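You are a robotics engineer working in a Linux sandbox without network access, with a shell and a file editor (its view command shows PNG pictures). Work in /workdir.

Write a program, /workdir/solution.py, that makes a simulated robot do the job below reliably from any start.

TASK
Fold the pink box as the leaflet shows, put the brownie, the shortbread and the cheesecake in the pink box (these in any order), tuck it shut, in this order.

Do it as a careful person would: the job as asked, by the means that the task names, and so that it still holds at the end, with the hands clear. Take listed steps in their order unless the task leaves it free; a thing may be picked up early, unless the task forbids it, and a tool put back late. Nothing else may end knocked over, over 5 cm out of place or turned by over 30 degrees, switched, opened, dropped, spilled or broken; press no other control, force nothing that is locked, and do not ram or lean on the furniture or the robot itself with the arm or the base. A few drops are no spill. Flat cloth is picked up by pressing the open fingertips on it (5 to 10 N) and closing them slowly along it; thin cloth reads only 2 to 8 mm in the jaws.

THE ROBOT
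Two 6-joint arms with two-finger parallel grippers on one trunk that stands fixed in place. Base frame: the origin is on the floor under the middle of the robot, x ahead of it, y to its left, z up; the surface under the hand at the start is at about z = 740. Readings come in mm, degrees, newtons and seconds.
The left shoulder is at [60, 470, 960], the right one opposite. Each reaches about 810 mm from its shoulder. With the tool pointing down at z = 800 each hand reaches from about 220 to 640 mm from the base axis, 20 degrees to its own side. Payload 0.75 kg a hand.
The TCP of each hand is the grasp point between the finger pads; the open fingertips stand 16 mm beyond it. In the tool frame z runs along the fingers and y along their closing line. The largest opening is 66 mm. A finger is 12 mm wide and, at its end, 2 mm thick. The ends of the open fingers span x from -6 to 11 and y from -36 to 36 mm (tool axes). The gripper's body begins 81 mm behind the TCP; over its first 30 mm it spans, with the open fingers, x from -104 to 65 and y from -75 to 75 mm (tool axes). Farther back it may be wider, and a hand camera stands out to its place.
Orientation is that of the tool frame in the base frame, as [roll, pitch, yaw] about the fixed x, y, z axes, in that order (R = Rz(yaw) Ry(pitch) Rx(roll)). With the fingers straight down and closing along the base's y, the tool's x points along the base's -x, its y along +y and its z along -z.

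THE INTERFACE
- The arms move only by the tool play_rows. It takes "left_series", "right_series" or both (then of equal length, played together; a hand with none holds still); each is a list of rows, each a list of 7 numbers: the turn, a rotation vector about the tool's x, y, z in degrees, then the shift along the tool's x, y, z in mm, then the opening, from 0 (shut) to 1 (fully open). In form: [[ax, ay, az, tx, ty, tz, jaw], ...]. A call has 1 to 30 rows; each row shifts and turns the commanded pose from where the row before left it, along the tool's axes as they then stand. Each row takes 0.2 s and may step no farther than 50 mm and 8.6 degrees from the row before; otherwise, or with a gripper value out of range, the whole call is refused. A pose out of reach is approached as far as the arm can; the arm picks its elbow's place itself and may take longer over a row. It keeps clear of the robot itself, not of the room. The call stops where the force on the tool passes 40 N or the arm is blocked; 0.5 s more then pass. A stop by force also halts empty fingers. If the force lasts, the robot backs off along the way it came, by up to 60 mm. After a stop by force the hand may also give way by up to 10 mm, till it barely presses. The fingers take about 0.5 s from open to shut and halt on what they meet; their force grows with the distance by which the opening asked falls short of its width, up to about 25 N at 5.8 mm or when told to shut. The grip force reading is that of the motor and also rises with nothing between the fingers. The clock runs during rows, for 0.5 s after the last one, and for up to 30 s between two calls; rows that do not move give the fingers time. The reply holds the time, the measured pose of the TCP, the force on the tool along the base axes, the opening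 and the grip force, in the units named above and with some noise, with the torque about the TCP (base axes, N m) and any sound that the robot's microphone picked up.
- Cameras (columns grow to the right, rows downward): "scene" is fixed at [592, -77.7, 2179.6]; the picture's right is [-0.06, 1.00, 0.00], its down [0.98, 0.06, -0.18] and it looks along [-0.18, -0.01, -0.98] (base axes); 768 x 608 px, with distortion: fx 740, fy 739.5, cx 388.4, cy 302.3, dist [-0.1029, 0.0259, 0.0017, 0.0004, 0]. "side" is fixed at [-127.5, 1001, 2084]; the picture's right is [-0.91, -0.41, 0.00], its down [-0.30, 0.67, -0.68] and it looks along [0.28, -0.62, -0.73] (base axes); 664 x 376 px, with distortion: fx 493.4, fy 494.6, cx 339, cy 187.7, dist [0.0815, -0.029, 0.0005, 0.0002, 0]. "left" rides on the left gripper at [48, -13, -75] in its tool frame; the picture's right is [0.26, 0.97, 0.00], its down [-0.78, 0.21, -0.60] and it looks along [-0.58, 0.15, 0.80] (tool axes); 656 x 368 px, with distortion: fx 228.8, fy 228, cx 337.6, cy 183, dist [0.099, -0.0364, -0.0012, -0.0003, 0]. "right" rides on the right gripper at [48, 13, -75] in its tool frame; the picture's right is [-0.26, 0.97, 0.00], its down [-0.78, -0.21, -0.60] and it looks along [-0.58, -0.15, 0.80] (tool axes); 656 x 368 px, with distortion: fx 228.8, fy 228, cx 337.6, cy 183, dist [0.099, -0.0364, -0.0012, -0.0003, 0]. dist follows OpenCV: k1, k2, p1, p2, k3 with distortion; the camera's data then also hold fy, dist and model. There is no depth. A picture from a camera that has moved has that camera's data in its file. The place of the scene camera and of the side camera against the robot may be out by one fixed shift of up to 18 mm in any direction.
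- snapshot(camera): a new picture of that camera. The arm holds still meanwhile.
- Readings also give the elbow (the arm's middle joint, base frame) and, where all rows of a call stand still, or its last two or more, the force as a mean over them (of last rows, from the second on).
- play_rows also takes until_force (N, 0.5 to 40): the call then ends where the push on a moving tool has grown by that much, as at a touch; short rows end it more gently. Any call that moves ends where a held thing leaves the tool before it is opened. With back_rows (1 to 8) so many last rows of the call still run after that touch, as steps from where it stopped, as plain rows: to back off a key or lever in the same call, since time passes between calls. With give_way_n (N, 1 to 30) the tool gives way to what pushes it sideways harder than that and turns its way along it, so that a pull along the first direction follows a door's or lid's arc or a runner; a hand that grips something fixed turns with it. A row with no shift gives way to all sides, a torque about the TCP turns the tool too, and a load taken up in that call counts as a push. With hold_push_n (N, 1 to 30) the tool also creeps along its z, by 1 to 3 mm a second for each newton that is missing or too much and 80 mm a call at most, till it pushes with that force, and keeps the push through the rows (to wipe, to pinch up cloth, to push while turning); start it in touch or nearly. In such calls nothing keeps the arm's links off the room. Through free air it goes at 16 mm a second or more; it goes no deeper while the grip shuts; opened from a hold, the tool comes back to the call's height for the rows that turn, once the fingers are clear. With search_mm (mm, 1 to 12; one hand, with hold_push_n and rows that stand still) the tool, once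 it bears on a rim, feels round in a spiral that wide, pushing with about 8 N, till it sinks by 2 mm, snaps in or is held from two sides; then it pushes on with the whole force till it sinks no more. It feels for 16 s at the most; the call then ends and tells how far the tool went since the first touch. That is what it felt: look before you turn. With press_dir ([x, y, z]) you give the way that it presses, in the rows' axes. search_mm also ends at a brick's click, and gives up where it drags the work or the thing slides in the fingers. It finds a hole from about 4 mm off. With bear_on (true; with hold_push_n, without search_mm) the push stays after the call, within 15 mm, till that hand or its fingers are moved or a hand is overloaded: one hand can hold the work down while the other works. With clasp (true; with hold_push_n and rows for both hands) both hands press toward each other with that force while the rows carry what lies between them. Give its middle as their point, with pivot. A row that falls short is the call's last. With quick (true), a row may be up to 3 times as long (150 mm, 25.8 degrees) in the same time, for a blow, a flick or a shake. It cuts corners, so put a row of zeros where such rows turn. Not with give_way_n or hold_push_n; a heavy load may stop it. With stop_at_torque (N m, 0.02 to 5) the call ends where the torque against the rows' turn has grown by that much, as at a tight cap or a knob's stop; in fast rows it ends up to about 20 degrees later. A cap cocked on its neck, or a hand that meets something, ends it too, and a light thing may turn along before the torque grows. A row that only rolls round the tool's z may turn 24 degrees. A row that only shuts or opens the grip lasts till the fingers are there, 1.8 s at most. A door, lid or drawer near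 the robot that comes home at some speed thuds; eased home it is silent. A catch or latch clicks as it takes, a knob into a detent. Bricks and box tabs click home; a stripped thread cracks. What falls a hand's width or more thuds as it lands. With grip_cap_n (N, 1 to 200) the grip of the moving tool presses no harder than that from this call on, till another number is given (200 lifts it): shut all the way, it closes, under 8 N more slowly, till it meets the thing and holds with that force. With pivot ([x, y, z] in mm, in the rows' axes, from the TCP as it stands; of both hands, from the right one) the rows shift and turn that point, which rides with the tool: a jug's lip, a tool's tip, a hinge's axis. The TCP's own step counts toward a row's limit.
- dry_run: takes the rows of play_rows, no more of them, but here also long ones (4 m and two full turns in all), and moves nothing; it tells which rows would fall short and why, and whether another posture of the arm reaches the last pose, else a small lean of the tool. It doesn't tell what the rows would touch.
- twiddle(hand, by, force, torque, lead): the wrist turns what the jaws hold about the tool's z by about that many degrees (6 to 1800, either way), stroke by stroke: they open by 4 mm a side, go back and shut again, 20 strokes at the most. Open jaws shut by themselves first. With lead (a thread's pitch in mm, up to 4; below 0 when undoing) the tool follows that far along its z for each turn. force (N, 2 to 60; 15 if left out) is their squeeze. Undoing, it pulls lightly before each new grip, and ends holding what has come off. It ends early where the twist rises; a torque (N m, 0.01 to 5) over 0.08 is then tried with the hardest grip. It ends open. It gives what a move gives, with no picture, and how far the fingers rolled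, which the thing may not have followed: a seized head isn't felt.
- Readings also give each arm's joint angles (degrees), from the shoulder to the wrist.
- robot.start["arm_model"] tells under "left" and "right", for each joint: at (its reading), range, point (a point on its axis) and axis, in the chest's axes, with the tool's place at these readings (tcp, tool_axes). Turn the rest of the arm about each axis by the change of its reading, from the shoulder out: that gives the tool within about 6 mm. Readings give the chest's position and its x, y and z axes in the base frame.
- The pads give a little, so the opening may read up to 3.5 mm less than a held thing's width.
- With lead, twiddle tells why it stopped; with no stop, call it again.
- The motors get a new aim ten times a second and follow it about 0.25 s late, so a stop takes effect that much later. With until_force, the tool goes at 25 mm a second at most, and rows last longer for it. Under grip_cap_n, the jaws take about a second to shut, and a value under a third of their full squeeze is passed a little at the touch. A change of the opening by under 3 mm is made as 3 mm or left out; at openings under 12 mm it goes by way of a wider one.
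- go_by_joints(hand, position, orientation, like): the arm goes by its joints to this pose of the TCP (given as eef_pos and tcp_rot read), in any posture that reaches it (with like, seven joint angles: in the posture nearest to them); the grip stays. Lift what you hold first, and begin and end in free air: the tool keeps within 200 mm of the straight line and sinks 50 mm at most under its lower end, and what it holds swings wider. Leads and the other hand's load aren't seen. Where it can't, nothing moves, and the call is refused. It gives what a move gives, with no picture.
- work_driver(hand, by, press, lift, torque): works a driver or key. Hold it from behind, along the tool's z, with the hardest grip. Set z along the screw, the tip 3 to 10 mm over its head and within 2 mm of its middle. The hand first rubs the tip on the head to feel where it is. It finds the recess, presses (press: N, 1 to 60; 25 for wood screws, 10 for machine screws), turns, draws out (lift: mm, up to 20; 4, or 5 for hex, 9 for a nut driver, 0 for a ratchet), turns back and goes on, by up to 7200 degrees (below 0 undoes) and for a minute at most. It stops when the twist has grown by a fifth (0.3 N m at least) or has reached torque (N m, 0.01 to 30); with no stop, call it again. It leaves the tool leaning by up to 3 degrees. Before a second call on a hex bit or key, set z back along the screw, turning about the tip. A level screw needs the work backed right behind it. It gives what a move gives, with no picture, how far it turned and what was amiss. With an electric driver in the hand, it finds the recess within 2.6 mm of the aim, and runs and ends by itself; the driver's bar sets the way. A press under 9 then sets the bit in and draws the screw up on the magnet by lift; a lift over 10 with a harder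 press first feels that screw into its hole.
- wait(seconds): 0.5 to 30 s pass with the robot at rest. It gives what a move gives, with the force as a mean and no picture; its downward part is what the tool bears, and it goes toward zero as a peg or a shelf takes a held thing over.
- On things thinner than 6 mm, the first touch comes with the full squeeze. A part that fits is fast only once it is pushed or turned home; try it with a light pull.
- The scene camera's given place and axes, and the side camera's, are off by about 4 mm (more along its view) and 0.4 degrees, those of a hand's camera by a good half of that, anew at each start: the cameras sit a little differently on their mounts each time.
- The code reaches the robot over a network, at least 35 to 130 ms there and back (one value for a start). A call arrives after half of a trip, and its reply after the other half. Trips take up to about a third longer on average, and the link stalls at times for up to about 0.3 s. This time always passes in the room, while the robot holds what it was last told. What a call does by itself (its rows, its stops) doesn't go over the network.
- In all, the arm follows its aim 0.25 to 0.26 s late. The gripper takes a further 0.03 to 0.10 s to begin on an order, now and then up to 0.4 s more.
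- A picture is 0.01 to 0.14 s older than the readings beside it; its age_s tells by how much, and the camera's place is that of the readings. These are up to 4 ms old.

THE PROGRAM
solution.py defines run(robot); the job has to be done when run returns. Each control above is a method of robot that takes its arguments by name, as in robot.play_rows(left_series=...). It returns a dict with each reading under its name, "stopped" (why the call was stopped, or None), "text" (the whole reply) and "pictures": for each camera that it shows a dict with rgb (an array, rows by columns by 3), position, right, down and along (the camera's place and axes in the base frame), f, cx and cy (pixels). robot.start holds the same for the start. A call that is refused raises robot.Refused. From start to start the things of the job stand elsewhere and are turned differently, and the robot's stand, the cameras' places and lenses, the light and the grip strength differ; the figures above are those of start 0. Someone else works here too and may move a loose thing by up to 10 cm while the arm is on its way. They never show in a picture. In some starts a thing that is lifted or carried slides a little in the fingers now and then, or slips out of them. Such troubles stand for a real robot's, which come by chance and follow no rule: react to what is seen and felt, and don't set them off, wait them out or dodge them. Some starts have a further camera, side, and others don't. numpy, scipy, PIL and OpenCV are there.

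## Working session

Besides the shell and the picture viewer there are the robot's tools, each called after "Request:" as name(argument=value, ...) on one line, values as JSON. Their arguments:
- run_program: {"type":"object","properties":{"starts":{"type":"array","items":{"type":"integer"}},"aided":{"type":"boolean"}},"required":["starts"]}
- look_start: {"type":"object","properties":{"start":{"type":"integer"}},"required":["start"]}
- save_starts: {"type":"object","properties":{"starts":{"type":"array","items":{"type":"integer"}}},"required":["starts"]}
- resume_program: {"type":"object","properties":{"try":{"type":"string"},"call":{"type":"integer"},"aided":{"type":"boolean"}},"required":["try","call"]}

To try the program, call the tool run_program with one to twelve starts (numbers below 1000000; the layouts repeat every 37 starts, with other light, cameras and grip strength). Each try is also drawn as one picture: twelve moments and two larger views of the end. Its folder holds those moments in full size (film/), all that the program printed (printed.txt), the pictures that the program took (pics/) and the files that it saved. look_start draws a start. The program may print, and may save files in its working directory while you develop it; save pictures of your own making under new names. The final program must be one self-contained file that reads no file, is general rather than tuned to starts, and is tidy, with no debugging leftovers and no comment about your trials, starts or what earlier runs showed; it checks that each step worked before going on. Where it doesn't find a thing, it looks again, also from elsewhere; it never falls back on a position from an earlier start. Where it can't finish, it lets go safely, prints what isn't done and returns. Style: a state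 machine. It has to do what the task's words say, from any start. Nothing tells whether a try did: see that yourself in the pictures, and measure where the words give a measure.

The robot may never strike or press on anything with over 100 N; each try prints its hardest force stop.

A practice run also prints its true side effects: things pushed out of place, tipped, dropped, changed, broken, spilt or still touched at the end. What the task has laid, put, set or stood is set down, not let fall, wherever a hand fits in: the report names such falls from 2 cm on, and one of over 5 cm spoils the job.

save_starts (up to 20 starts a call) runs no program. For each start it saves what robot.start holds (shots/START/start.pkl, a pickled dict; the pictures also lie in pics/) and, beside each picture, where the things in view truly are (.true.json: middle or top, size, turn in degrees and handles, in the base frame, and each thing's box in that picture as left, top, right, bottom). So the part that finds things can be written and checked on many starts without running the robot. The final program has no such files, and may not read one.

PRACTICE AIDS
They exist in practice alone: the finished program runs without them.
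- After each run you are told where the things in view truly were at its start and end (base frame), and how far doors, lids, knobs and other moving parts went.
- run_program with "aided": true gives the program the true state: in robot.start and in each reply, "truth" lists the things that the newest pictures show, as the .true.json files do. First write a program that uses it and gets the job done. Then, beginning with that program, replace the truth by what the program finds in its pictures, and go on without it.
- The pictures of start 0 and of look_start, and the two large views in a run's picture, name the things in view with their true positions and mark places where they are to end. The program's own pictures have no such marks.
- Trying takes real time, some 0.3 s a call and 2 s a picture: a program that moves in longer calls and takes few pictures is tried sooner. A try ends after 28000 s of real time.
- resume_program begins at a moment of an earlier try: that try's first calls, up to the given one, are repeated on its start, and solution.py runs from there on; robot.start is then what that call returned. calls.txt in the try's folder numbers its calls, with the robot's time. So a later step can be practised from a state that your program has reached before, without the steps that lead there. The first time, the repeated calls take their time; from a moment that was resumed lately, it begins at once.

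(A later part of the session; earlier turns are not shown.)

Request:
run_program(starts=[17,16,24,10,3,1,5,23], aided=true)

```text
start 17: the program ran to its end; ended at 211 s after 101 calls; force stops 0; side effects: none; picture: runs/083_start17/film.png
truly, at the start (base frame, mm): pink box middle [436.0, -129.0, 741.0], turned 143.0 degrees; brownie middle [329.0, 134.0, 751.0], turned -77.0 degrees; pink box inside top [435.0, -131.0, 743.0], turned 143.0 degrees; shortbread middle [440.0, 207.0, 749.0], turned -77.0 degrees; cheesecake middle [616.0, 141.0, 751.0], turned -109.0 degrees; pink box right front ear middle [416.0, 39.0, 741.0], turned to -0.0 degrees (shut 90.0, open 0.0); pink box inner wall middle [544.0, 14.0, 741.0], turned to -0.0 degrees (shut 90.0, open 0.0); pink box wall top middle [527.0, -8.0, 741.0], turned to -0.0 degrees (shut 90.0, open 0.0); pink box right side middle [342.0, -59.0, 741.0], turned to 0.0 degrees (shut 90.0, open 0.0); pink box front wall middle [509.0, -32.0, 741.0], turned to -0.0 degrees (shut 90.0, open 0.0); pink box right back ear middle [269.0, -157.0, 741.0], turned to 0.0 degrees (shut 90.0, open 0.0); pink box back wall middle [363.0, -227.0, 741.0], turned to -0.0 degrees (shut 90.0, open 0.0); pink box right lid wing middle [205.0, -260.0, 741.0], turned to 0.0 degrees (shut 90.0, open 0.0); pink box lid middle [293.0, -321.0, 741.0], turned to 0.0 degrees (shut 90.0, open 0.0); pink box left front ear middle [603.0, -102.0, 741.0], turned to -0.0 degrees (shut 90.0, open 0.0); pink box left side middle [530.0, -200.0, 741.0], turned to 0.0 degrees (shut 90.0, open 0.0)
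truly, at the end (base frame, mm): pink box middle [329.0, -203.0, 742.0], turned 143.0 degrees; brownie middle [338.0, 208.0, 751.0], turned -68.0 degrees; pink box inside top [328.0, -204.0, 743.0], turned 143.0 degrees; shortbread middle [440.0, 207.0, 749.0], turned -77.0 degrees; cheesecake middle [536.0, 208.0, 751.0], turned -108.0 degrees; pink box back wall middle [255.0, -300.0, 742.0], turned to 0.1 degrees (shut 90.0, open 0.0); pink box left back ear middle [348.0, -370.0, 742.0], turned to 0.3 degrees (shut 90.0, open 0.0); pink box left side middle [422.0, -274.0, 742.0], turned to 0.3 degrees (shut 90.0, open 0.0); pink box right back ear middle [162.0, -229.0, 742.0], turned to 0.2 degrees (shut 90.0, open 0.0); pink box right side middle [236.0, -132.0, 742.0], turned to 0.5 degrees (shut 90.0, open 0.0); pink box lid middle [184.0, -393.0, 742.0], turned to -0.2 degrees (shut 90.0, open 0.0); pink box front wall middle [403.0, -105.0, 742.0], turned to 0.1 degrees (shut 90.0, open 0.0); pink box left lid wing middle [267.0, -461.0, 742.0], turned to 0.1 degrees (shut 90.0, open 0.0); pink box right lid wing middle [97.0, -331.0, 741.0], turned to -0.0 degrees (shut 90.0, open 0.0); pink box left front ear middle [496.0, -176.0, 742.0], turned to 0.3 degrees (shut 90.0, open 0.0); pink box wall top middle [421.0, -82.0, 742.0], turned to -0.0 degrees (shut 90.0, open 0.0)
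truly, parts that move: pink box right front ear turns from 90 (shut) to 0 (open) degrees: -0 at the start, -0 to 0.2 on the way, 0.2 at the end; pink box inner wall turns from 90 (shut) to 0 (open) degrees: -0 at the start, -0 to -0 on the way, -0 at the end; pink box wall top turns from 90 (shut) to 0 (open) degrees: -0 at the start, -0.1 to -0 on the way, -0 at the end; pink box right side turns from 90 (shut) to 0 (open) degrees: 0 at the start, 0 to 0.5 on the way, 0.5 at the end; pink box front wall turns from 90 (shut) to 0 (open) degrees: -0 at the start, -0 to 0.1 on the way, 0.1 at the end; pink box right back ear turns from 90 (shut) to 0 (open) degrees: 0 at the start, 0 to 0.2 on the way, 0.2 at the end; pink box back wall turns from 90 (shut) to 0 (open) degrees: -0 at the start, -0 to 0.2 on the way, 0.1 at the end; pink box right lid wing turns from 90 (shut) to 0 (open) degrees: 0 at the start, 0 to 0 on the way, -0 at the end
Traceback (most recent call last):
  File "solution.py", line 2068, in run
    try: globals().get('experiment', Job.run)(job)
         ~~~~~~~~~~~~~~~~~~~~~~~~~~~~~~~~~~~~^^^^^
  File "solution.py", line 1712, in run
    if self.states[self.state]():
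       ~~~~~~~~~~~~~~~~~~~~~~~^^
  File "solution.py", line 2063, in state
    if job.eyes.table: save(job, 'ck_%d.pkl' % spy.n)
                       ~~~~^^^^^^^^^^^^^^^^^^^^^^^^^^
  File "solution.py", line 2046, in save
    pickle.dump(dict(n=job.rig.robot.n, arms=[{**a.__dict__, 'aim': (a.aim.motors, tuple(a.aim.point), a.aim.lead)} for a in job.rig.arms], room=job.room.__dict__, eyes=eyes, table=job.eyes.table and {**job.eyes.table.record, 'pose': job.eyes.table.pose}, clicks=job.rig.clicks, locked=job.locked, sides=job.sides, state=job.state, visits=job.visits, strokes=job.strokes, delta=job.delta, truth=job.rig.robot.truth), open(name, 'wb'))
    ~~~~~~~~~~~^^^^^^^^^^^^^^^^^^^^^^^^^^^^^^^^^^^^^^^^^^^^^^^^^^^^^^^^^^^^^^^^^^^^^^^^^^^^^^^^^^^^^^^^^^^^^^^^^^^^^^^^^^^^^^^^^^^^^^^^^^^^^^^^^^^^^^^^^^^^^^^^^^^^^^^^^^^^^^^^^^^^^^^^^^^^^^^^^^^^^^^^^^^^^^^^^^^^^^^^^^^^^^^^^^^^^^^^^^^^^^^^^^^^^^^^^^^^^^^^^^^^^^^^^^^^^^^^^^^^^^^^^^^^^^^^^^^^^^^^^^^^^^^^^^^^^^^^^^^^^^^^^^^^^^^^^^^^^^^^^^^^^^^^^^^^^^^^^^^^^^^^^^^^^^^^^^^^^^^^^^^^^^^^^^^^^^^^^^^^^^^^^^^^^^^^^^^^^^^^^^^^^^^^^^^^^^^^^^^
_pickle.PicklingError: Can't pickle <class '<run_path>.Fit'>: import of module '<run_path>' failed
END raise the first side wall troubles 0 visits 1 1 3 1 calls 101 sim 211 real 102 cpu 10

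start 16: the program ran to its end; ended at 307 s after 152 calls; force stops 0; side effects: none; picture: runs/083_start16/film.png
truly, at the start (base frame, mm): pink box middle [363.0, -134.0, 741.0], turned 146.0 degrees; brownie middle [313.0, 125.0, 751.0], turned 6.0 degrees; pink box inside top [362.0, -135.0, 743.0], turned 146.0 degrees; shortbread middle [378.0, 209.0, 749.0], turned -156.0 degrees; cheesecake middle [615.0, 99.0, 751.0], turned 53.0 degrees; pink box right side middle [266.0, -68.0, 741.0], turned to 0.0 degrees (shut 90.0, open 0.0); pink box back wall middle [294.0, -235.0, 741.0], turned to -0.0 degrees (shut 90.0, open 0.0); pink box front wall middle [431.0, -32.0, 741.0], turned to -0.0 degrees (shut 90.0, open 0.0); pink box right back ear middle [198.0, -169.0, 741.0], turned to 0.0 degrees (shut 90.0, open 0.0); pink box right front ear middle [334.0, 33.0, 741.0], turned to -0.0 degrees (shut 90.0, open 0.0); pink box left side middle [460.0, -199.0, 741.0], turned to 0.0 degrees (shut 90.0, open 0.0); pink box wall top middle [447.0, -8.0, 741.0], turned to -0.0 degrees (shut 90.0, open 0.0); pink box inner wall middle [463.0, 15.0, 741.0], turned to -0.0 degrees (shut 90.0, open 0.0); pink box left back ear middle [392.0, -300.0, 741.0], turned to 0.0 degrees (shut 90.0, open 0.0); pink box left front ear middle [528.0, -98.0, 741.0], turned to -0.0 degrees (shut 90.0, open 0.0); pink box lid middle [229.0, -332.0, 741.0], turned to -0.0 degrees (shut 90.0, open 0.0)
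truly, at the end (base frame, mm): pink box middle [326.0, -193.0, 741.0], turned 145.0 degrees; brownie middle [343.0, 313.0, 751.0], turned 30.0 degrees; pink box inside top [325.0, -195.0, 743.0], turned 145.0 degrees; shortbread middle [378.0, 209.0, 749.0], turned -156.0 degrees; cheesecake middle [543.0, 207.0, 751.0], turned 8.0 degrees; pink box back wall middle [256.0, -293.0, 742.0], turned to 0.0 degrees (shut 90.0, open 0.0); pink box left back ear middle [353.0, -360.0, 742.0], turned to 0.4 degrees (shut 90.0, open 0.0); pink box left side middle [423.0, -260.0, 742.0], turned to 0.4 degrees (shut 90.0, open 0.0); pink box right back ear middle [161.0, -226.0, 742.0], turned to 0.3 degrees (shut 90.0, open 0.0); pink box right side middle [230.0, -126.0, 742.0], turned to 0.5 degrees (shut 90.0, open 0.0); pink box lid middle [190.0, -389.0, 742.0], turned to -0.0 degrees (shut 90.0, open 0.0); pink box front wall middle [396.0, -93.0, 742.0], turned to 0.0 degrees (shut 90.0, open 0.0); pink box left lid wing middle [275.0, -454.0, 742.0], turned to 0.1 degrees (shut 90.0, open 0.0); pink box left front ear middle [493.0, -160.0, 742.0], turned to 0.3 degrees (shut 90.0, open 0.0); pink box wall top middle [413.0, -69.0, 742.0], turned to 0.0 degrees (shut 90.0, open 0.0); pink box right lid wing middle [100.0, -331.0, 742.0], turned to -0.0 degrees (shut 90.0, open 0.0)
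truly, parts that move: pink box right side turns from 90 (shut) to 0 (open) degrees: 0 at the start, 0 to 0.5 on the way, 0.5 at the end; pink box back wall turns from 90 (shut) to 0 (open) degrees: -0 at the start, -0 to 0.1 on the way, 0 at the end; pink box front wall turns from 90 (shut) to 0 (open) degrees: -0 at the start, -0 to 0.2 on the way, 0 at the end; pink box right back ear turns from 90 (shut) to 0 (open) degrees: 0 at the start, 0 to 0.3 on the way, 0.3 at the end; pink box right front ear turns from 90 (shut) to 0 (open) degrees: -0 at the start, -0 to -0 on the way, -0 at the end; pink box left side turns from 90 (shut) to 0 (open) degrees: 0 at the start, 0 to 0.4 on the way, 0.4 at the end; pink box wall top turns from 90 (shut) to 0 (open) degrees: -0 at the start, -0 to -0 on the way, 0 at the end; pink box inner wall turns from 90 (shut) to 0 (open) degrees: -0 at the start, -0 to -0 on the way, -0 at the end
Traceback (most recent call last):
  File "solution.py", line 2068, in run
    try: globals().get('experiment', Job.run)(job)
         ~~~~~~~~~~~~~~~~~~~~~~~~~~~~~~~~~~~~^^^^^
  File "solution.py", line 1712, in run
    if self.states[self.state]():
       ~~~~~~~~~~~~~~~~~~~~~~~^^
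  File "solution.py", line 2063, in state
    if job.eyes.table: save(job, 'ck_%d.pkl' % spy.n)
                       ~~~~^^^^^^^^^^^^^^^^^^^^^^^^^^
  File "solution.py", line 2046, in save
    pickle.dump(dict(n=job.rig.robot.n, arms=[{**a.__dict__, 'aim': (a.aim.motors, tuple(a.aim.point), a.aim.lead)} for a in job.rig.arms], room=job.room.__dict__, eyes=eyes, table=job.eyes.table and {**job.eyes.table.record, 'pose': job.eyes.table.pose}, clicks=job.rig.clicks, locked=job.locked, sides=job.sides, state=job.state, visits=job.visits, strokes=job.strokes, delta=job.delta, truth=job.rig.robot.truth), open(name, 'wb'))
    ~~~~~~~~~~~^^^^^^^^^^^^^^^^^^^^^^^^^^^^^^^^^^^^^^^^^^^^^^^^^^^^^^^^^^^^^^^^^^^^^^^^^^^^^^^^^^^^^^^^^^^^^^^^^^^^^^^^^^^^^^^^^^^^^^^^^^^^^^^^^^^^^^^^^^^^^^^^^^^^^^^^^^^^^^^^^^^^^^^^^^^^^^^^^^^^^^^^^^^^^^^^^^^^^^^^^^^^^^^^^^^^^^^^^^^^^^^^^^^^^^^^^^^^^^^^^^^^^^^^^^^^^^^^^^^^^^^^^^^^^^^^^^^^^^^^^^^^^^^^^^^^^^^^^^^^^^^^^^^^^^^^^^^^^^^^^^^^^^^^^^^^^^^^^^^^^^^^^^^^^^^^^^^^^^^^^^^^^^^^^^^^^^^^^^^^^^^^^^^^^^^^^^^^^^^^^^^^^^^^^^^^^^^^^^^
_pickle.PicklingError: Can't pickle <class '<run_path>.Fit'>: import of module '<run_path>' failed
END raise the first side wall troubles 3 visits 1 1 6 1 calls 152 sim 307 real 160 cpu 24

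start 24: the program ran to its end; ended at 262 s after 123 calls; force stops 0; side effects: none; picture: runs/083_start24/film.png
truly, at the start (base frame, mm): pink box middle [457.0, -237.0, 741.0], turned -144.0 degrees; brownie middle [321.0, 41.0, 751.0], turned 72.0 degrees; pink box inside top [458.0, -239.0, 743.0], turned -144.0 degrees; shortbread middle [521.0, 11.0, 749.0], turned 103.0 degrees; cheesecake middle [510.0, 158.0, 751.0], turned -140.0 degrees; pink box right side middle [362.0, -307.0, 741.0], turned to 0.0 degrees (shut 90.0, open 0.0); pink box front wall middle [384.0, -139.0, 741.0], turned to -0.0 degrees (shut 90.0, open 0.0); pink box right front ear middle [290.0, -208.0, 741.0], turned to -0.0 degrees (shut 90.0, open 0.0); pink box wall top middle [367.0, -116.0, 741.0], turned to -0.0 degrees (shut 90.0, open 0.0); pink box inner wall middle [350.0, -93.0, 741.0], turned to 0.0 degrees (shut 90.0, open 0.0); pink box back wall middle [529.0, -336.0, 741.0], turned to -0.0 degrees (shut 90.0, open 0.0); pink box right back ear middle [435.0, -405.0, 741.0], turned to 0.0 degrees (shut 90.0, open 0.0); pink box left side middle [551.0, -168.0, 741.0], turned to 0.0 degrees (shut 90.0, open 0.0); pink box left front ear middle [478.0, -69.0, 741.0], turned to -0.0 degrees (shut 90.0, open 0.0); pink box left back ear middle [623.0, -266.0, 741.0], turned to 0.0 degrees (shut 90.0, open 0.0); pink box lid middle [599.0, -430.0, 741.0], turned to 0.0 degrees (shut 90.0, open 0.0)
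truly, at the end (base frame, mm): pink box middle [480.0, -224.0, 741.0], turned -144.0 degrees; brownie middle [340.0, 263.0, 751.0], turned 89.0 degrees; pink box inside top [481.0, -226.0, 743.0], turned -144.0 degrees; shortbread middle [543.0, 282.0, 749.0], turned 127.0 degrees; cheesecake middle [439.0, 222.0, 751.0], turned -139.0 degrees; pink box right side middle [385.0, -293.0, 742.0], turned to 0.0 degrees (shut 90.0, open 0.0); pink box right back ear middle [456.0, -391.0, 742.0], turned to 0.3 degrees (shut 90.0, open 0.0); pink box back wall middle [551.0, -323.0, 742.0], turned to 0.0 degrees (shut 90.0, open 0.0); pink box right front ear middle [313.0, -193.0, 742.0], turned to 0.5 degrees (shut 90.0, open 0.0); pink box right lid wing middle [534.0, -484.0, 742.0], turned to 0.0 degrees (shut 90.0, open 0.0); pink box front wall middle [408.0, -125.0, 742.0], turned to 0.3 degrees (shut 90.0, open 0.0); pink box lid middle [619.0, -418.0, 742.0], turned to -0.0 degrees (shut 90.0, open 0.0); pink box wall top middle [391.0, -101.0, 742.0], turned to -0.0 degrees (shut 90.0, open 0.0); pink box left side middle [575.0, -156.0, 741.0], turned to -0.0 degrees (shut 90.0, open 0.0); pink box left back ear middle [646.0, -255.0, 742.0], turned to 0.1 degrees (shut 90.0, open 0.0); pink box inner wall middle [375.0, -78.0, 742.0], turned to -0.0 degrees (shut 90.0, open 0.0)
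truly, parts that move: pink box right side turns from 90 (shut) to 0 (open) degrees: 0 at the start, 0 to 3.2 on the way, 0 at the end; pink box front wall turns from 90 (shut) to 0 (open) degrees: -0 at the start, -0 to 0.3 on the way, 0.3 at the end; pink box right front ear turns from 90 (shut) to 0 (open) degrees: -0 at the start, -0 to 0.5 on the way, 0.5 at the end; pink box wall top turns from 90 (shut) to 0 (open) degrees: -0 at the start, -0 to -0 on the way, -0 at the end; pink box inner wall turns from 90 (shut) to 0 (open) degrees: 0 at the start, 0 to 0 on the way, -0 at the end; pink box back wall turns from 90 (shut) to 0 (open) degrees: -0 at the start, -0 to 0.1 on the way, 0 at the end; pink box right back ear turns from 90 (shut) to 0 (open) degrees: 0 at the start, 0 to 0.3 on the way, 0.3 at the end; pink box left side turns from 90 (shut) to 0 (open) degrees: 0 at the start, 0 to 0 on the way, -0 at the end
Traceback (most recent call last):
  File "solution.py", line 2068, in run
    try: globals().get('experiment', Job.run)(job)
         ~~~~~~~~~~~~~~~~~~~~~~~~~~~~~~~~~~~~^^^^^
  File "solution.py", line 1712, in run
    if self.states[self.state]():
       ~~~~~~~~~~~~~~~~~~~~~~~^^
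  File "solution.py", line 2063, in state
    if job.eyes.table: save(job, 'ck_%d.pkl' % spy.n)
                       ~~~~^^^^^^^^^^^^^^^^^^^^^^^^^^
  File "solution.py", line 2046, in save
    pickle.dump(dict(n=job.rig.robot.n, arms=[{**a.__dict__, 'aim': (a.aim.motors, tuple(a.aim.point), a.aim.lead)} for a in job.rig.arms], room=job.room.__dict__, eyes=eyes, table=job.eyes.table and {**job.eyes.table.record, 'pose': job.eyes.table.pose}, clicks=job.rig.clicks, locked=job.locked, sides=job.sides, state=job.state, visits=job.visits, strokes=job.strokes, delta=job.delta, truth=job.rig.robot.truth), open(name, 'wb'))
    ~~~~~~~~~~~^^^^^^^^^^^^^^^^^^^^^^^^^^^^^^^^^^^^^^^^^^^^^^^^^^^^^^^^^^^^^^^^^^^^^^^^^^^^^^^^^^^^^^^^^^^^^^^^^^^^^^^^^^^^^^^^^^^^^^^^^^^^^^^^^^^^^^^^^^^^^^^^^^^^^^^^^^^^^^^^^^^^^^^^^^^^^^^^^^^^^^^^^^^^^^^^^^^^^^^^^^^^^^^^^^^^^^^^^^^^^^^^^^^^^^^^^^^^^^^^^^^^^^^^^^^^^^^^^^^^^^^^^^^^^^^^^^^^^^^^^^^^^^^^^^^^^^^^^^^^^^^^^^^^^^^^^^^^^^^^^^^^^^^^^^^^^^^^^^^^^^^^^^^^^^^^^^^^^^^^^^^^^^^^^^^^^^^^^^^^^^^^^^^^^^^^^^^^^^^^^^^^^^^^^^^^^^^^^^^
_pickle.PicklingError: Can't pickle <class '<run_path>.Fit'>: import of module '<run_path>' failed
END raise the first side wall troubles 0 visits 1 1 4 1 calls 123 sim 262 real 131 cpu 12

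start 10: the program ran to its end; ended at 237 s after 123 calls; force stops 0; side effects: none; picture: runs/083_start10/film.png
truly, at the start (base frame, mm): pink box middle [344.0, -248.0, 741.0], turned -160.0 degrees; brownie middle [332.0, 63.0, 751.0], turned -30.0 degrees; pink box inside top [345.0, -249.0, 743.0], turned -160.0 degrees; shortbread middle [451.0, 130.0, 749.0], turned 28.0 degrees; cheesecake middle [503.0, -15.0, 751.0], turned -1.0 degrees; pink box left side middle [455.0, -208.0, 741.0], turned to 0.0 degrees (shut 90.0, open 0.0); pink box front wall middle [303.0, -133.0, 741.0], turned to -0.0 degrees (shut 90.0, open 0.0); pink box left front ear middle [413.0, -93.0, 741.0], turned to -0.0 degrees (shut 90.0, open 0.0); pink box wall top middle [294.0, -105.0, 741.0], turned to -0.0 degrees (shut 90.0, open 0.0); pink box inner wall middle [284.0, -79.0, 741.0], turned to 0.0 degrees (shut 90.0, open 0.0); pink box right side middle [234.0, -287.0, 741.0], turned to 0.0 degrees (shut 90.0, open 0.0); pink box back wall middle [385.0, -363.0, 741.0], turned to -0.0 degrees (shut 90.0, open 0.0); pink box right front ear middle [193.0, -172.0, 741.0], turned to -0.0 degrees (shut 90.0, open 0.0); pink box left back ear middle [495.0, -323.0, 741.0], turned to 0.0 degrees (shut 90.0, open 0.0); pink box right back ear middle [275.0, -402.0, 741.0], turned to 0.0 degrees (shut 90.0, open 0.0); box leaflet middle [676.0, -323.0, 873.0], turned -93.0 degrees
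truly, at the end (base frame, mm): pink box middle [377.0, -259.0, 741.0], turned -165.0 degrees; brownie middle [342.0, 249.0, 751.0], turned -12.0 degrees; pink box inside top [378.0, -260.0, 743.0], turned -165.0 degrees; shortbread middle [442.0, 209.0, 749.0], turned 35.0 degrees; cheesecake middle [540.0, 267.0, 751.0], turned 23.0 degrees; pink box back wall middle [410.0, -377.0, 741.0], turned to 0.0 degrees (shut 90.0, open 0.0); pink box left back ear middle [523.0, -345.0, 742.0], turned to 0.1 degrees (shut 90.0, open 0.0); pink box left side middle [490.0, -228.0, 742.0], turned to 0.1 degrees (shut 90.0, open 0.0); pink box right back ear middle [297.0, -407.0, 742.0], turned to 0.2 degrees (shut 90.0, open 0.0); pink box right side middle [264.0, -290.0, 742.0], turned to 0.2 degrees (shut 90.0, open 0.0); pink box lid middle [441.0, -489.0, 741.0], turned to -0.0 degrees (shut 90.0, open 0.0); pink box left lid wing middle [545.0, -464.0, 742.0], turned to 0.0 degrees (shut 90.0, open 0.0); pink box front wall middle [345.0, -141.0, 742.0], turned to 0.0 degrees (shut 90.0, open 0.0); pink box left front ear middle [458.0, -110.0, 742.0], turned to -0.0 degrees (shut 90.0, open 0.0); pink box wall top middle [337.0, -113.0, 742.0], turned to 0.0 degrees (shut 90.0, open 0.0); pink box right lid wing middle [339.0, -521.0, 742.0], turned to 0.0 degrees (shut 90.0, open 0.0)
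truly, parts that move: pink box left side turns from 90 (shut) to 0 (open) degrees: 0 at the start, 0 to 0.1 on the way, 0.1 at the end; pink box front wall turns from 90 (shut) to 0 (open) degrees: -0 at the start, -0 to -0 on the way, 0 at the end; pink box left front ear turns from 90 (shut) to 0 (open) degrees: -0 at the start, -0 to -0 on the way, -0 at the end; pink box wall top turns from 90 (shut) to 0 (open) degrees: -0 at the start, -0 to -0 on the way, 0 at the end; pink box inner wall turns from 90 (shut) to 0 (open) degrees: 0 at the start, 0 to 0 on the way, 0 at the end; pink box right side turns from 90 (shut) to 0 (open) degrees: 0 at the start, 0 to 0.2 on the way, 0.2 at the end; pink box back wall turns from 90 (shut) to 0 (open) degrees: -0 at the start, -0 to -0 on the way, 0 at the end; pink box right front ear turns from 90 (shut) to 0 (open) degrees: -0 at the start, -0 to -0 on the way, -0 at the end
Traceback (most recent call last):
  File "solution.py", line 2068, in run
    try: globals().get('experiment', Job.run)(job)
         ~~~~~~~~~~~~~~~~~~~~~~~~~~~~~~~~~~~~^^^^^
  File "solution.py", line 1712, in run
    if self.states[self.state]():
       ~~~~~~~~~~~~~~~~~~~~~~~^^
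  File "solution.py", line 2063, in state
    if job.eyes.table: save(job, 'ck_%d.pkl' % spy.n)
                       ~~~~^^^^^^^^^^^^^^^^^^^^^^^^^^
  File "solution.py", line 2046, in save
    pickle.dump(dict(n=job.rig.robot.n, arms=[{**a.__dict__, 'aim': (a.aim.motors, tuple(a.aim.point), a.aim.lead)} for a in job.rig.arms], room=job.room.__dict__, eyes=eyes, table=job.eyes.table and {**job.eyes.table.record, 'pose': job.eyes.table.pose}, clicks=job.rig.clicks, locked=job.locked, sides=job.sides, state=job.state, visits=job.visits, strokes=job.strokes, delta=job.delta, truth=job.rig.robot.truth), open(name, 'wb'))
    ~~~~~~~~~~~^^^^^^^^^^^^^^^^^^^^^^^^^^^^^^^^^^^^^^^^^^^^^^^^^^^^^^^^^^^^^^^^^^^^^^^^^^^^^^^^^^^^^^^^^^^^^^^^^^^^^^^^^^^^^^^^^^^^^^^^^^^^^^^^^^^^^^^^^^^^^^^^^^^^^^^^^^^^^^^^^^^^^^^^^^^^^^^^^^^^^^^^^^^^^^^^^^^^^^^^^^^^^^^^^^^^^^^^^^^^^^^^^^^^^^^^^^^^^^^^^^^^^^^^^^^^^^^^^^^^^^^^^^^^^^^^^^^^^^^^^^^^^^^^^^^^^^^^^^^^^^^^^^^^^^^^^^^^^^^^^^^^^^^^^^^^^^^^^^^^^^^^^^^^^^^^^^^^^^^^^^^^^^^^^^^^^^^^^^^^^^^^^^^^^^^^^^^^^^^^^^^^^^^^^^^^^^^^^^^
_pickle.PicklingError: Can't pickle <class '<run_path>.Fit'>: import of module '<run_path>' failed
END raise the first side wall troubles 0 visits 1 1 4 1 calls 123 sim 237 real 122 cpu 15

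start 3: the program ran to its end; ended at 414 s after 191 calls; force stops 0; side effects: none; picture: runs/083_start3/film.png
truly, at the start (base frame, mm): pink box middle [353.0, -283.0, 741.0], turned 177.0 degrees; brownie middle [332.0, 76.0, 751.0], turned 149.0 degrees; pink box inside top [353.0, -285.0, 743.0], turned 177.0 degrees; shortbread middle [510.0, 84.0, 749.0], turned -118.0 degrees; cheesecake middle [572.0, -79.0, 751.0], turned -32.0 degrees; pink box inner wall middle [362.0, -104.0, 741.0], turned to 0.0 degrees (shut 90.0, open 0.0); pink box wall top middle [361.0, -132.0, 741.0], turned to -0.0 degrees (shut 90.0, open 0.0); pink box back wall middle [347.0, -405.0, 741.0], turned to -0.0 degrees (shut 90.0, open 0.0); pink box right side middle [236.0, -277.0, 741.0], turned to 0.0 degrees (shut 90.0, open 0.0); pink box right back ear middle [230.0, -399.0, 741.0], turned to 0.0 degrees (shut 90.0, open 0.0); pink box front wall middle [359.0, -161.0, 741.0], turned to -0.0 degrees (shut 90.0, open 0.0); pink box left side middle [470.0, -289.0, 741.0], turned to 0.0 degrees (shut 90.0, open 0.0); pink box right front ear middle [243.0, -155.0, 741.0], turned to -0.0 degrees (shut 90.0, open 0.0); pink box left back ear middle [464.0, -411.0, 741.0], turned to 0.0 degrees (shut 90.0, open 0.0); pink box left front ear middle [476.0, -167.0, 741.0], turned to -0.0 degrees (shut 90.0, open 0.0); pink box lid middle [341.0, -522.0, 741.0], turned to 0.0 degrees (shut 90.0, open 0.0)
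truly, at the end (base frame, mm): pink box middle [320.0, -204.0, 741.0], turned -179.0 degrees; brownie middle [338.0, 212.0, 751.0], turned 161.0 degrees; pink box inside top [320.0, -206.0, 743.0], turned -179.0 degrees; shortbread middle [544.0, 206.0, 749.0], turned -80.0 degrees; cheesecake middle [443.0, 213.0, 751.0], turned 1.0 degrees; pink box back wall middle [321.0, -326.0, 741.0], turned to -0.0 degrees (shut 90.0, open 0.0); pink box left side middle [437.0, -203.0, 742.0], turned to 0.2 degrees (shut 90.0, open 0.0); pink box right side middle [203.0, -205.0, 742.0], turned to 0.2 degrees (shut 90.0, open 0.0); pink box left back ear middle [438.0, -325.0, 742.0], turned to 0.3 degrees (shut 90.0, open 0.0); pink box right back ear middle [204.0, -327.0, 742.0], turned to 0.3 degrees (shut 90.0, open 0.0); pink box front wall middle [319.0, -82.0, 742.0], turned to 0.0 degrees (shut 90.0, open 0.0); pink box wall top middle [319.0, -53.0, 742.0], turned to 0.0 degrees (shut 90.0, open 0.0); pink box left front ear middle [436.0, -81.0, 742.0], turned to -0.0 degrees (shut 90.0, open 0.0); pink box right front ear middle [202.0, -83.0, 742.0], turned to -0.0 degrees (shut 90.0, open 0.0); pink box lid middle [322.0, -443.0, 741.0], turned to -0.0 degrees (shut 90.0, open 0.0); pink box inner wall middle [318.0, -25.0, 742.0], turned to 0.0 degrees (shut 90.0, open 0.0)
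truly, parts that move: pink box inner wall turns from 90 (shut) to 0 (open) degrees: 0 at the start, 0 to 0 on the way, 0 at the end; pink box wall top turns from 90 (shut) to 0 (open) degrees: -0 at the start, -0 to -0 on the way, 0 at the end; pink box back wall turns from 90 (shut) to 0 (open) degrees: -0 at the start, -0 to -0 on the way, -0 at the end; pink box right side turns from 90 (shut) to 0 (open) degrees: 0 at the start, 0 to 0.2 on the way, 0.2 at the end; pink box right back ear turns from 90 (shut) to 0 (open) degrees: 0 at the start, 0 to 0.3 on the way, 0.3 at the end; pink box front wall turns from 90 (shut) to 0 (open) degrees: -0 at the start, -0 to 0.1 on the way, 0 at the end; pink box left side turns from 90 (shut) to 0 (open) degrees: 0 at the start, 0 to 0.2 on the way, 0.2 at the end; pink box right front ear turns from 90 (shut) to 0 (open) degrees: -0 at the start, -0 to -0 on the way, -0 at the end
Traceback (most recent call last):
  File "solution.py", line 2068, in run
    try: globals().get('experiment', Job.run)(job)
         ~~~~~~~~~~~~~~~~~~~~~~~~~~~~~~~~~~~~^^^^^
  File "solution.py", line 1712, in run
    if self.states[self.state]():
       ~~~~~~~~~~~~~~~~~~~~~~~^^
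  File "solution.py", line 2063, in state
    if job.eyes.table: save(job, 'ck_%d.pkl' % spy.n)
                       ~~~~^^^^^^^^^^^^^^^^^^^^^^^^^^
  File "solution.py", line 2046, in save
    pickle.dump(dict(n=job.rig.robot.n, arms=[{**a.__dict__, 'aim': (a.aim.motors, tuple(a.aim.point), a.aim.lead)} for a in job.rig.arms], room=job.room.__dict__, eyes=eyes, table=job.eyes.table and {**job.eyes.table.record, 'pose': job.eyes.table.pose}, clicks=job.rig.clicks, locked=job.locked, sides=job.sides, state=job.state, visits=job.visits, strokes=job.strokes, delta=job.delta, truth=job.rig.robot.truth), open(name, 'wb'))
    ~~~~~~~~~~~^^^^^^^^^^^^^^^^^^^^^^^^^^^^^^^^^^^^^^^^^^^^^^^^^^^^^^^^^^^^^^^^^^^^^^^^^^^^^^^^^^^^^^^^^^^^^^^^^^^^^^^^^^^^^^^^^^^^^^^^^^^^^^^^^^^^^^^^^^^^^^^^^^^^^^^^^^^^^^^^^^^^^^^^^^^^^^^^^^^^^^^^^^^^^^^^^^^^^^^^^^^^^^^^^^^^^^^^^^^^^^^^^^^^^^^^^^^^^^^^^^^^^^^^^^^^^^^^^^^^^^^^^^^^^^^^^^^^^^^^^^^^^^^^^^^^^^^^^^^^^^^^^^^^^^^^^^^^^^^^^^^^^^^^^^^^^^^^^^^^^^^^^^^^^^^^^^^^^^^^^^^^^^^^^^^^^^^^^^^^^^^^^^^^^^^^^^^^^^^^^^^^^^^^^^^^^^^^^^^
_pickle.PicklingError: Can't pickle <class '<run_path>.Fit'>: import of module '<run_path>' failed
END raise the first side wall troubles 3 visits 1 1 8 1 calls 191 sim 414 real 206 cpu 38

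start 1: the program ran to its end; ended at 198 s after 96 calls; force stops 0; side effects: none; picture: runs/083_start1/film.png
truly, at the start (base frame, mm): pink box middle [332.0, -191.0, 741.0], turned -174.0 degrees; brownie middle [360.0, 90.0, 751.0], turned 157.0 degrees; pink box inside top [332.0, -193.0, 743.0], turned -174.0 degrees; shortbread middle [550.0, 43.0, 749.0], turned -67.0 degrees; cheesecake middle [395.0, 234.0, 751.0], turned 133.0 degrees; pink box left side middle [448.0, -179.0, 741.0], turned to 0.0 degrees (shut 90.0, open 0.0); pink box left back ear middle [460.0, -300.0, 741.0], turned to 0.0 degrees (shut 90.0, open 0.0); pink box back wall middle [344.0, -313.0, 741.0], turned to -0.0 degrees (shut 90.0, open 0.0); pink box left front ear middle [436.0, -57.0, 741.0], turned to -0.0 degrees (shut 90.0, open 0.0); pink box front wall middle [319.0, -69.0, 741.0], turned to -0.0 degrees (shut 90.0, open 0.0); pink box inner wall middle [313.0, -12.0, 741.0], turned to 0.0 degrees (shut 90.0, open 0.0); pink box wall top middle [316.0, -41.0, 741.0], turned to -0.0 degrees (shut 90.0, open 0.0); pink box right side middle [215.0, -203.0, 741.0], turned to 0.0 degrees (shut 90.0, open 0.0); pink box right back ear middle [228.0, -324.0, 741.0], turned to 0.0 degrees (shut 90.0, open 0.0); pink box right front ear middle [203.0, -81.0, 741.0], turned to -0.0 degrees (shut 90.0, open 0.0); pink box left lid wing middle [463.0, -422.0, 741.0], turned to 0.0 degrees (shut 90.0, open 0.0)
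truly, at the end (base frame, mm): pink box middle [453.0, -199.0, 741.0], turned -177.0 degrees; brownie middle [518.0, 209.0, 751.0], turned 179.0 degrees; pink box inside top [453.0, -201.0, 743.0], turned -177.0 degrees; shortbread middle [535.0, 309.0, 749.0], turned -44.0 degrees; cheesecake middle [395.0, 234.0, 751.0], turned 133.0 degrees; pink box back wall middle [459.0, -321.0, 742.0], turned to 0.0 degrees (shut 90.0, open 0.0); pink box left side middle [570.0, -194.0, 742.0], turned to 0.2 degrees (shut 90.0, open 0.0); pink box left back ear middle [576.0, -315.0, 742.0], turned to 0.2 degrees (shut 90.0, open 0.0); pink box right side middle [336.0, -204.0, 742.0], turned to 0.4 degrees (shut 90.0, open 0.0); pink box right back ear middle [342.0, -326.0, 742.0], turned to 0.2 degrees (shut 90.0, open 0.0); pink box front wall middle [448.0, -77.0, 742.0], turned to 0.1 degrees (shut 90.0, open 0.0); pink box lid middle [464.0, -438.0, 742.0], turned to -0.0 degrees (shut 90.0, open 0.0); pink box left front ear middle [565.0, -71.0, 742.0], turned to 0.3 degrees (shut 90.0, open 0.0); pink box left lid wing middle [571.0, -437.0, 742.0], turned to 0.0 degrees (shut 90.0, open 0.0); pink box wall top middle [447.0, -48.0, 742.0], turned to -0.0 degrees (shut 90.0, open 0.0); pink box right front ear middle [331.0, -82.0, 742.0], turned to 0.0 degrees (shut 90.0, open 0.0)
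truly, parts that move: pink box left side turns from 90 (shut) to 0 (open) degrees: 0 at the start, 0 to 0.2 on the way, 0.2 at the end; pink box left back ear turns from 90 (shut) to 0 (open) degrees: 0 at the start, 0 to 0.2 on the way, 0.2 at the end; pink box back wall turns from 90 (shut) to 0 (open) degrees: -0 at the start, -0 to -0 on the way, 0 at the end; pink box left front ear turns from 90 (shut) to 0 (open) degrees: -0 at the start, -0 to 0.3 on the way, 0.3 at the end; pink box front wall turns from 90 (shut) to 0 (open) degrees: -0 at the start, -0 to 0.1 on the way, 0.1 at the end; pink box inner wall turns from 90 (shut) to 0 (open) degrees: 0 at the start, 0 to 0 on the way, 0 at the end; pink box wall top turns from 90 (shut) to 0 (open) degrees: -0 at the start, -0 to -0 on the way, -0 at the end; pink box right side turns from 90 (shut) to 0 (open) degrees: 0 at the start, 0 to 0.4 on the way, 0.4 at the end
Traceback (most recent call last):
  File "solution.py", line 2068, in run
    try: globals().get('experiment', Job.run)(job)
         ~~~~~~~~~~~~~~~~~~~~~~~~~~~~~~~~~~~~^^^^^
  File "solution.py", line 1712, in run
    if self.states[self.state]():
       ~~~~~~~~~~~~~~~~~~~~~~~^^
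  File "solution.py", line 2063, in state
    if job.eyes.table: save(job, 'ck_%d.pkl' % spy.n)
                       ~~~~^^^^^^^^^^^^^^^^^^^^^^^^^^
  File "solution.py", line 2046, in save
    pickle.dump(dict(n=job.rig.robot.n, arms=[{**a.__dict__, 'aim': (a.aim.motors, tuple(a.aim.point), a.aim.lead)} for a in job.rig.arms], room=job.room.__dict__, eyes=eyes, table=job.eyes.table and {**job.eyes.table.record, 'pose': job.eyes.table.pose}, clicks=job.rig.clicks, locked=job.locked, sides=job.sides, state=job.state, visits=job.visits, strokes=job.strokes, delta=job.delta, truth=job.rig.robot.truth), open(name, 'wb'))
    ~~~~~~~~~~~^^^^^^^^^^^^^^^^^^^^^^^^^^^^^^^^^^^^^^^^^^^^^^^^^^^^^^^^^^^^^^^^^^^^^^^^^^^^^^^^^^^^^^^^^^^^^^^^^^^^^^^^^^^^^^^^^^^^^^^^^^^^^^^^^^^^^^^^^^^^^^^^^^^^^^^^^^^^^^^^^^^^^^^^^^^^^^^^^^^^^^^^^^^^^^^^^^^^^^^^^^^^^^^^^^^^^^^^^^^^^^^^^^^^^^^^^^^^^^^^^^^^^^^^^^^^^^^^^^^^^^^^^^^^^^^^^^^^^^^^^^^^^^^^^^^^^^^^^^^^^^^^^^^^^^^^^^^^^^^^^^^^^^^^^^^^^^^^^^^^^^^^^^^^^^^^^^^^^^^^^^^^^^^^^^^^^^^^^^^^^^^^^^^^^^^^^^^^^^^^^^^^^^^^^^^^^^^^^^^
_pickle.PicklingError: Can't pickle <class '<run_path>.Fit'>: import of module '<run_path>' failed
END raise the first side wall troubles 0 visits 1 1 3 1 calls 96 sim 198 real 96 cpu 10

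start 5: the program ran to its end; ended at 172 s after 81 calls; force stops 1, the hardest at 40 N; side effects: none; picture: runs/083_start5/film.png
truly, at the start (base frame, mm): pink box middle [378.0, -94.0, 741.0], turned -175.0 degrees; brownie middle [416.0, 212.0, 751.0], turned -138.0 degrees; pink box inside top [378.0, -96.0, 743.0], turned -175.0 degrees; shortbread middle [358.0, 323.0, 749.0], turned 161.0 degrees; cheesecake middle [648.0, 286.0, 751.0], turned -109.0 degrees; pink box front wall middle [368.0, 28.0, 741.0], turned to -0.0 degrees (shut 90.0, open 0.0); pink box right side middle [262.0, -104.0, 741.0], turned to 0.0 degrees (shut 90.0, open 0.0); pink box wall top middle [365.0, 56.0, 741.0], turned to -0.0 degrees (shut 90.0, open 0.0); pink box right front ear middle [251.0, 18.0, 741.0], turned to -0.0 degrees (shut 90.0, open 0.0); pink box inner wall middle [363.0, 85.0, 741.0], turned to 0.0 degrees (shut 90.0, open 0.0); pink box left side middle [495.0, -84.0, 741.0], turned to 0.0 degrees (shut 90.0, open 0.0); pink box left front ear middle [484.0, 38.0, 741.0], turned to -0.0 degrees (shut 90.0, open 0.0); pink box back wall middle [389.0, -216.0, 741.0], turned to -0.0 degrees (shut 90.0, open 0.0); pink box right back ear middle [272.0, -226.0, 741.0], turned to 0.0 degrees (shut 90.0, open 0.0); pink box left back ear middle [506.0, -205.0, 741.0], turned to 0.0 degrees (shut 90.0, open 0.0); pink box lid middle [399.0, -333.0, 741.0], turned to 0.0 degrees (shut 90.0, open 0.0)
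truly, at the end (base frame, mm): pink box middle [337.0, -166.0, 741.0], turned -175.0 degrees; brownie middle [416.0, 212.0, 751.0], turned -138.0 degrees; pink box inside top [337.0, -167.0, 743.0], turned -175.0 degrees; shortbread middle [358.0, 323.0, 749.0], turned 161.0 degrees; cheesecake middle [538.0, 292.0, 751.0], turned -111.0 degrees; pink box back wall middle [348.0, -287.0, 742.0], turned to 0.0 degrees (shut 90.0, open 0.0); pink box left back ear middle [464.0, -277.0, 742.0], turned to 0.4 degrees (shut 90.0, open 0.0); pink box left side middle [454.0, -155.0, 742.0], turned to 0.5 degrees (shut 90.0, open 0.0); pink box right back ear middle [231.0, -297.0, 742.0], turned to 0.3 degrees (shut 90.0, open 0.0); pink box right side middle [220.0, -176.0, 742.0], turned to 0.6 degrees (shut 90.0, open 0.0); pink box lid middle [358.0, -404.0, 742.0], turned to -0.0 degrees (shut 90.0, open 0.0); pink box front wall middle [326.0, -44.0, 742.0], turned to 0.1 degrees (shut 90.0, open 0.0); pink box left lid wing middle [465.0, -398.0, 742.0], turned to 0.0 degrees (shut 90.0, open 0.0); pink box left front ear middle [443.0, -33.0, 742.0], turned to 0.2 degrees (shut 90.0, open 0.0); pink box wall top middle [324.0, -15.0, 742.0], turned to -0.0 degrees (shut 90.0, open 0.0); pink box right lid wing middle [252.0, -417.0, 742.0], turned to 0.0 degrees (shut 90.0, open 0.0)
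truly, parts that move: pink box front wall turns from 90 (shut) to 0 (open) degrees: -0 at the start, -0 to 0.1 on the way, 0.1 at the end; pink box right side turns from 90 (shut) to 0 (open) degrees: 0 at the start, 0 to 0.6 on the way, 0.6 at the end; pink box wall top turns from 90 (shut) to 0 (open) degrees: -0 at the start, -0 to -0 on the way, -0 at the end; pink box right front ear turns from 90 (shut) to 0 (open) degrees: -0 at the start, -0 to -0 on the way, -0 at the end; pink box inner wall turns from 90 (shut) to 0 (open) degrees: 0 at the start, 0 to 0 on the way, 0 at the end; pink box left side turns from 90 (shut) to 0 (open) degrees: 0 at the start, 0 to 0.5 on the way, 0.5 at the end; pink box left front ear turns from 90 (shut) to 0 (open) degrees: -0 at the start, -0 to 0.2 on the way, 0.2 at the end; pink box back wall turns from 90 (shut) to 0 (open) degrees: -0 at the start, -0 to -0 on the way, 0 at the end
Traceback (most recent call last):
  File "solution.py", line 2068, in run
    try: globals().get('experiment', Job.run)(job)
         ~~~~~~~~~~~~~~~~~~~~~~~~~~~~~~~~~~~~^^^^^
  File "solution.py", line 1712, in run
    if self.states[self.state]():
       ~~~~~~~~~~~~~~~~~~~~~~~^^
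  File "solution.py", line 2063, in state
    if job.eyes.table: save(job, 'ck_%d.pkl' % spy.n)
                       ~~~~^^^^^^^^^^^^^^^^^^^^^^^^^^
  File "solution.py", line 2046, in save
    pickle.dump(dict(n=job.rig.robot.n, arms=[{**a.__dict__, 'aim': (a.aim.motors, tuple(a.aim.point), a.aim.lead)} for a in job.rig.arms], room=job.room.__dict__, eyes=eyes, table=job.eyes.table and {**job.eyes.table.record, 'pose': job.eyes.table.pose}, clicks=job.rig.clicks, locked=job.locked, sides=job.sides, state=job.state, visits=job.visits, strokes=job.strokes, delta=job.delta, truth=job.rig.robot.truth), open(name, 'wb'))
    ~~~~~~~~~~~^^^^^^^^^^^^^^^^^^^^^^^^^^^^^^^^^^^^^^^^^^^^^^^^^^^^^^^^^^^^^^^^^^^^^^^^^^^^^^^^^^^^^^^^^^^^^^^^^^^^^^^^^^^^^^^^^^^^^^^^^^^^^^^^^^^^^^^^^^^^^^^^^^^^^^^^^^^^^^^^^^^^^^^^^^^^^^^^^^^^^^^^^^^^^^^^^^^^^^^^^^^^^^^^^^^^^^^^^^^^^^^^^^^^^^^^^^^^^^^^^^^^^^^^^^^^^^^^^^^^^^^^^^^^^^^^^^^^^^^^^^^^^^^^^^^^^^^^^^^^^^^^^^^^^^^^^^^^^^^^^^^^^^^^^^^^^^^^^^^^^^^^^^^^^^^^^^^^^^^^^^^^^^^^^^^^^^^^^^^^^^^^^^^^^^^^^^^^^^^^^^^^^^^^^^^^^^^^^^^
_pickle.PicklingError: Can't pickle <class '<run_path>.Fit'>: import of module '<run_path>' failed
END raise the first side wall troubles 1 visits 1 1 2 1 calls 81 sim 172 real 82 cpu 8

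start 23: the program ran to its end; ended at 126 s after 58 calls; force stops 0; side effects: none; picture: runs/083_start23/film.png
truly, at the start (base frame, mm): pink box middle [396.0, -62.0, 741.0], turned 178.0 degrees; brownie middle [436.0, 206.0, 751.0], turned -148.0 degrees; pink box inside top [396.0, -64.0, 743.0], turned 178.0 degrees; shortbread middle [308.0, 267.0, 749.0], turned -5.0 degrees; cheesecake middle [529.0, 270.0, 751.0], turned 179.0 degrees; pink box right side middle [279.0, -57.0, 741.0], turned to 0.0 degrees (shut 90.0, open 0.0); pink box front wall middle [401.0, 60.0, 741.0], turned to -0.0 degrees (shut 90.0, open 0.0); pink box back wall middle [391.0, -184.0, 741.0], turned to -0.0 degrees (shut 90.0, open 0.0); pink box right front ear middle [284.0, 65.0, 741.0], turned to -0.0 degrees (shut 90.0, open 0.0); pink box right back ear middle [274.0, -179.0, 741.0], turned to 0.0 degrees (shut 90.0, open 0.0); pink box wall top middle [402.0, 89.0, 741.0], turned to -0.0 degrees (shut 90.0, open 0.0); pink box left side middle [513.0, -67.0, 741.0], turned to 0.0 degrees (shut 90.0, open 0.0); pink box inner wall middle [404.0, 117.0, 741.0], turned to 0.0 degrees (shut 90.0, open 0.0); pink box left front ear middle [518.0, 55.0, 741.0], turned to -0.0 degrees (shut 90.0, open 0.0); pink box left back ear middle [508.0, -189.0, 741.0], turned to 0.0 degrees (shut 90.0, open 0.0); pink box lid middle [386.0, -301.0, 741.0], turned to 0.0 degrees (shut 90.0, open 0.0)
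truly, at the end (base frame, mm): pink box middle [334.0, -177.0, 741.0], turned 176.0 degrees; brownie middle [436.0, 206.0, 751.0], turned -148.0 degrees; pink box inside top [334.0, -179.0, 743.0], turned 176.0 degrees; shortbread middle [308.0, 267.0, 749.0], turned -5.0 degrees; cheesecake middle [529.0, 270.0, 751.0], turned 179.0 degrees; pink box back wall middle [326.0, -299.0, 741.0], turned to 0.0 degrees (shut 90.0, open 0.0); pink box left back ear middle [442.0, -307.0, 742.0], turned to 0.4 degrees (shut 90.0, open 0.0); pink box right back ear middle [209.0, -290.0, 742.0], turned to 0.3 degrees (shut 90.0, open 0.0); pink box left side middle [451.0, -185.0, 742.0], turned to 0.4 degrees (shut 90.0, open 0.0); pink box right side middle [217.0, -169.0, 742.0], turned to 0.4 degrees (shut 90.0, open 0.0); pink box lid middle [317.0, -416.0, 741.0], turned to -0.0 degrees (shut 90.0, open 0.0); pink box front wall middle [343.0, -55.0, 742.0], turned to 0.0 degrees (shut 90.0, open 0.0); pink box left lid wing middle [424.0, -427.0, 742.0], turned to 0.1 degrees (shut 90.0, open 0.0); pink box right lid wing middle [210.0, -412.0, 742.0], turned to 0.2 degrees (shut 90.0, open 0.0); pink box wall top middle [345.0, -26.0, 742.0], turned to 0.0 degrees (shut 90.0, open 0.0); pink box left front ear middle [460.0, -63.0, 742.0], turned to -0.0 degrees (shut 90.0, open 0.0)
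truly, parts that move: pink box right side turns from 90 (shut) to 0 (open) degrees: 0 at the start, 0 to 0.4 on the way, 0.4 at the end; pink box front wall turns from 90 (shut) to 0 (open) degrees: -0 at the start, -0 to -0 on the way, 0 at the end; pink box back wall turns from 90 (shut) to 0 (open) degrees: -0 at the start, -0 to -0 on the way, 0 at the end; pink box right front ear turns from 90 (shut) to 0 (open) degrees: -0 at the start, -0 to -0 on the way, -0 at the end; pink box right back ear turns from 90 (shut) to 0 (open) degrees: 0 at the start, 0 to 0.3 on the way, 0.3 at the end; pink box wall top turns from 90 (shut) to 0 (open) degrees: -0 at the start, -0 to -0 on the way, 0 at the end; pink box left side turns from 90 (shut) to 0 (open) degrees: 0 at the start, 0 to 0.4 on the way, 0.4 at the end; pink box inner wall turns from 90 (shut) to 0 (open) degrees: 0 at the start, 0 to 0 on the way, 0 at the end
Traceback (most recent call last):
  File "solution.py", line 2068, in run
    try: globals().get('experiment', Job.run)(job)
         ~~~~~~~~~~~~~~~~~~~~~~~~~~~~~~~~~~~~^^^^^
  File "solution.py", line 1712, in run
    if self.states[self.state]():
       ~~~~~~~~~~~~~~~~~~~~~~~^^
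  File "solution.py", line 2063, in state
    if job.eyes.table: save(job, 'ck_%d.pkl' % spy.n)
                       ~~~~^^^^^^^^^^^^^^^^^^^^^^^^^^
  File "solution.py", line 2046, in save
    pickle.dump(dict(n=job.rig.robot.n, arms=[{**a.__dict__, 'aim': (a.aim.motors, tuple(a.aim.point), a.aim.lead)} for a in job.rig.arms], room=job.room.__dict__, eyes=eyes, table=job.eyes.table and {**job.eyes.table.record, 'pose': job.eyes.table.pose}, clicks=job.rig.clicks, locked=job.locked, sides=job.sides, state=job.state, visits=job.visits, strokes=job.strokes, delta=job.delta, truth=job.rig.robot.truth), open(name, 'wb'))
    ~~~~~~~~~~~^^^^^^^^^^^^^^^^^^^^^^^^^^^^^^^^^^^^^^^^^^^^^^^^^^^^^^^^^^^^^^^^^^^^^^^^^^^^^^^^^^^^^^^^^^^^^^^^^^^^^^^^^^^^^^^^^^^^^^^^^^^^^^^^^^^^^^^^^^^^^^^^^^^^^^^^^^^^^^^^^^^^^^^^^^^^^^^^^^^^^^^^^^^^^^^^^^^^^^^^^^^^^^^^^^^^^^^^^^^^^^^^^^^^^^^^^^^^^^^^^^^^^^^^^^^^^^^^^^^^^^^^^^^^^^^^^^^^^^^^^^^^^^^^^^^^^^^^^^^^^^^^^^^^^^^^^^^^^^^^^^^^^^^^^^^^^^^^^^^^^^^^^^^^^^^^^^^^^^^^^^^^^^^^^^^^^^^^^^^^^^^^^^^^^^^^^^^^^^^^^^^^^^^^^^^^^^^^^^^
_pickle.PicklingError: Can't pickle <class '<run_path>.Fit'>: import of module '<run_path>' failed
END raise the first side wall troubles 0 visits 1 1 1 1 calls 58 sim 126 real 61 cpu 7
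```

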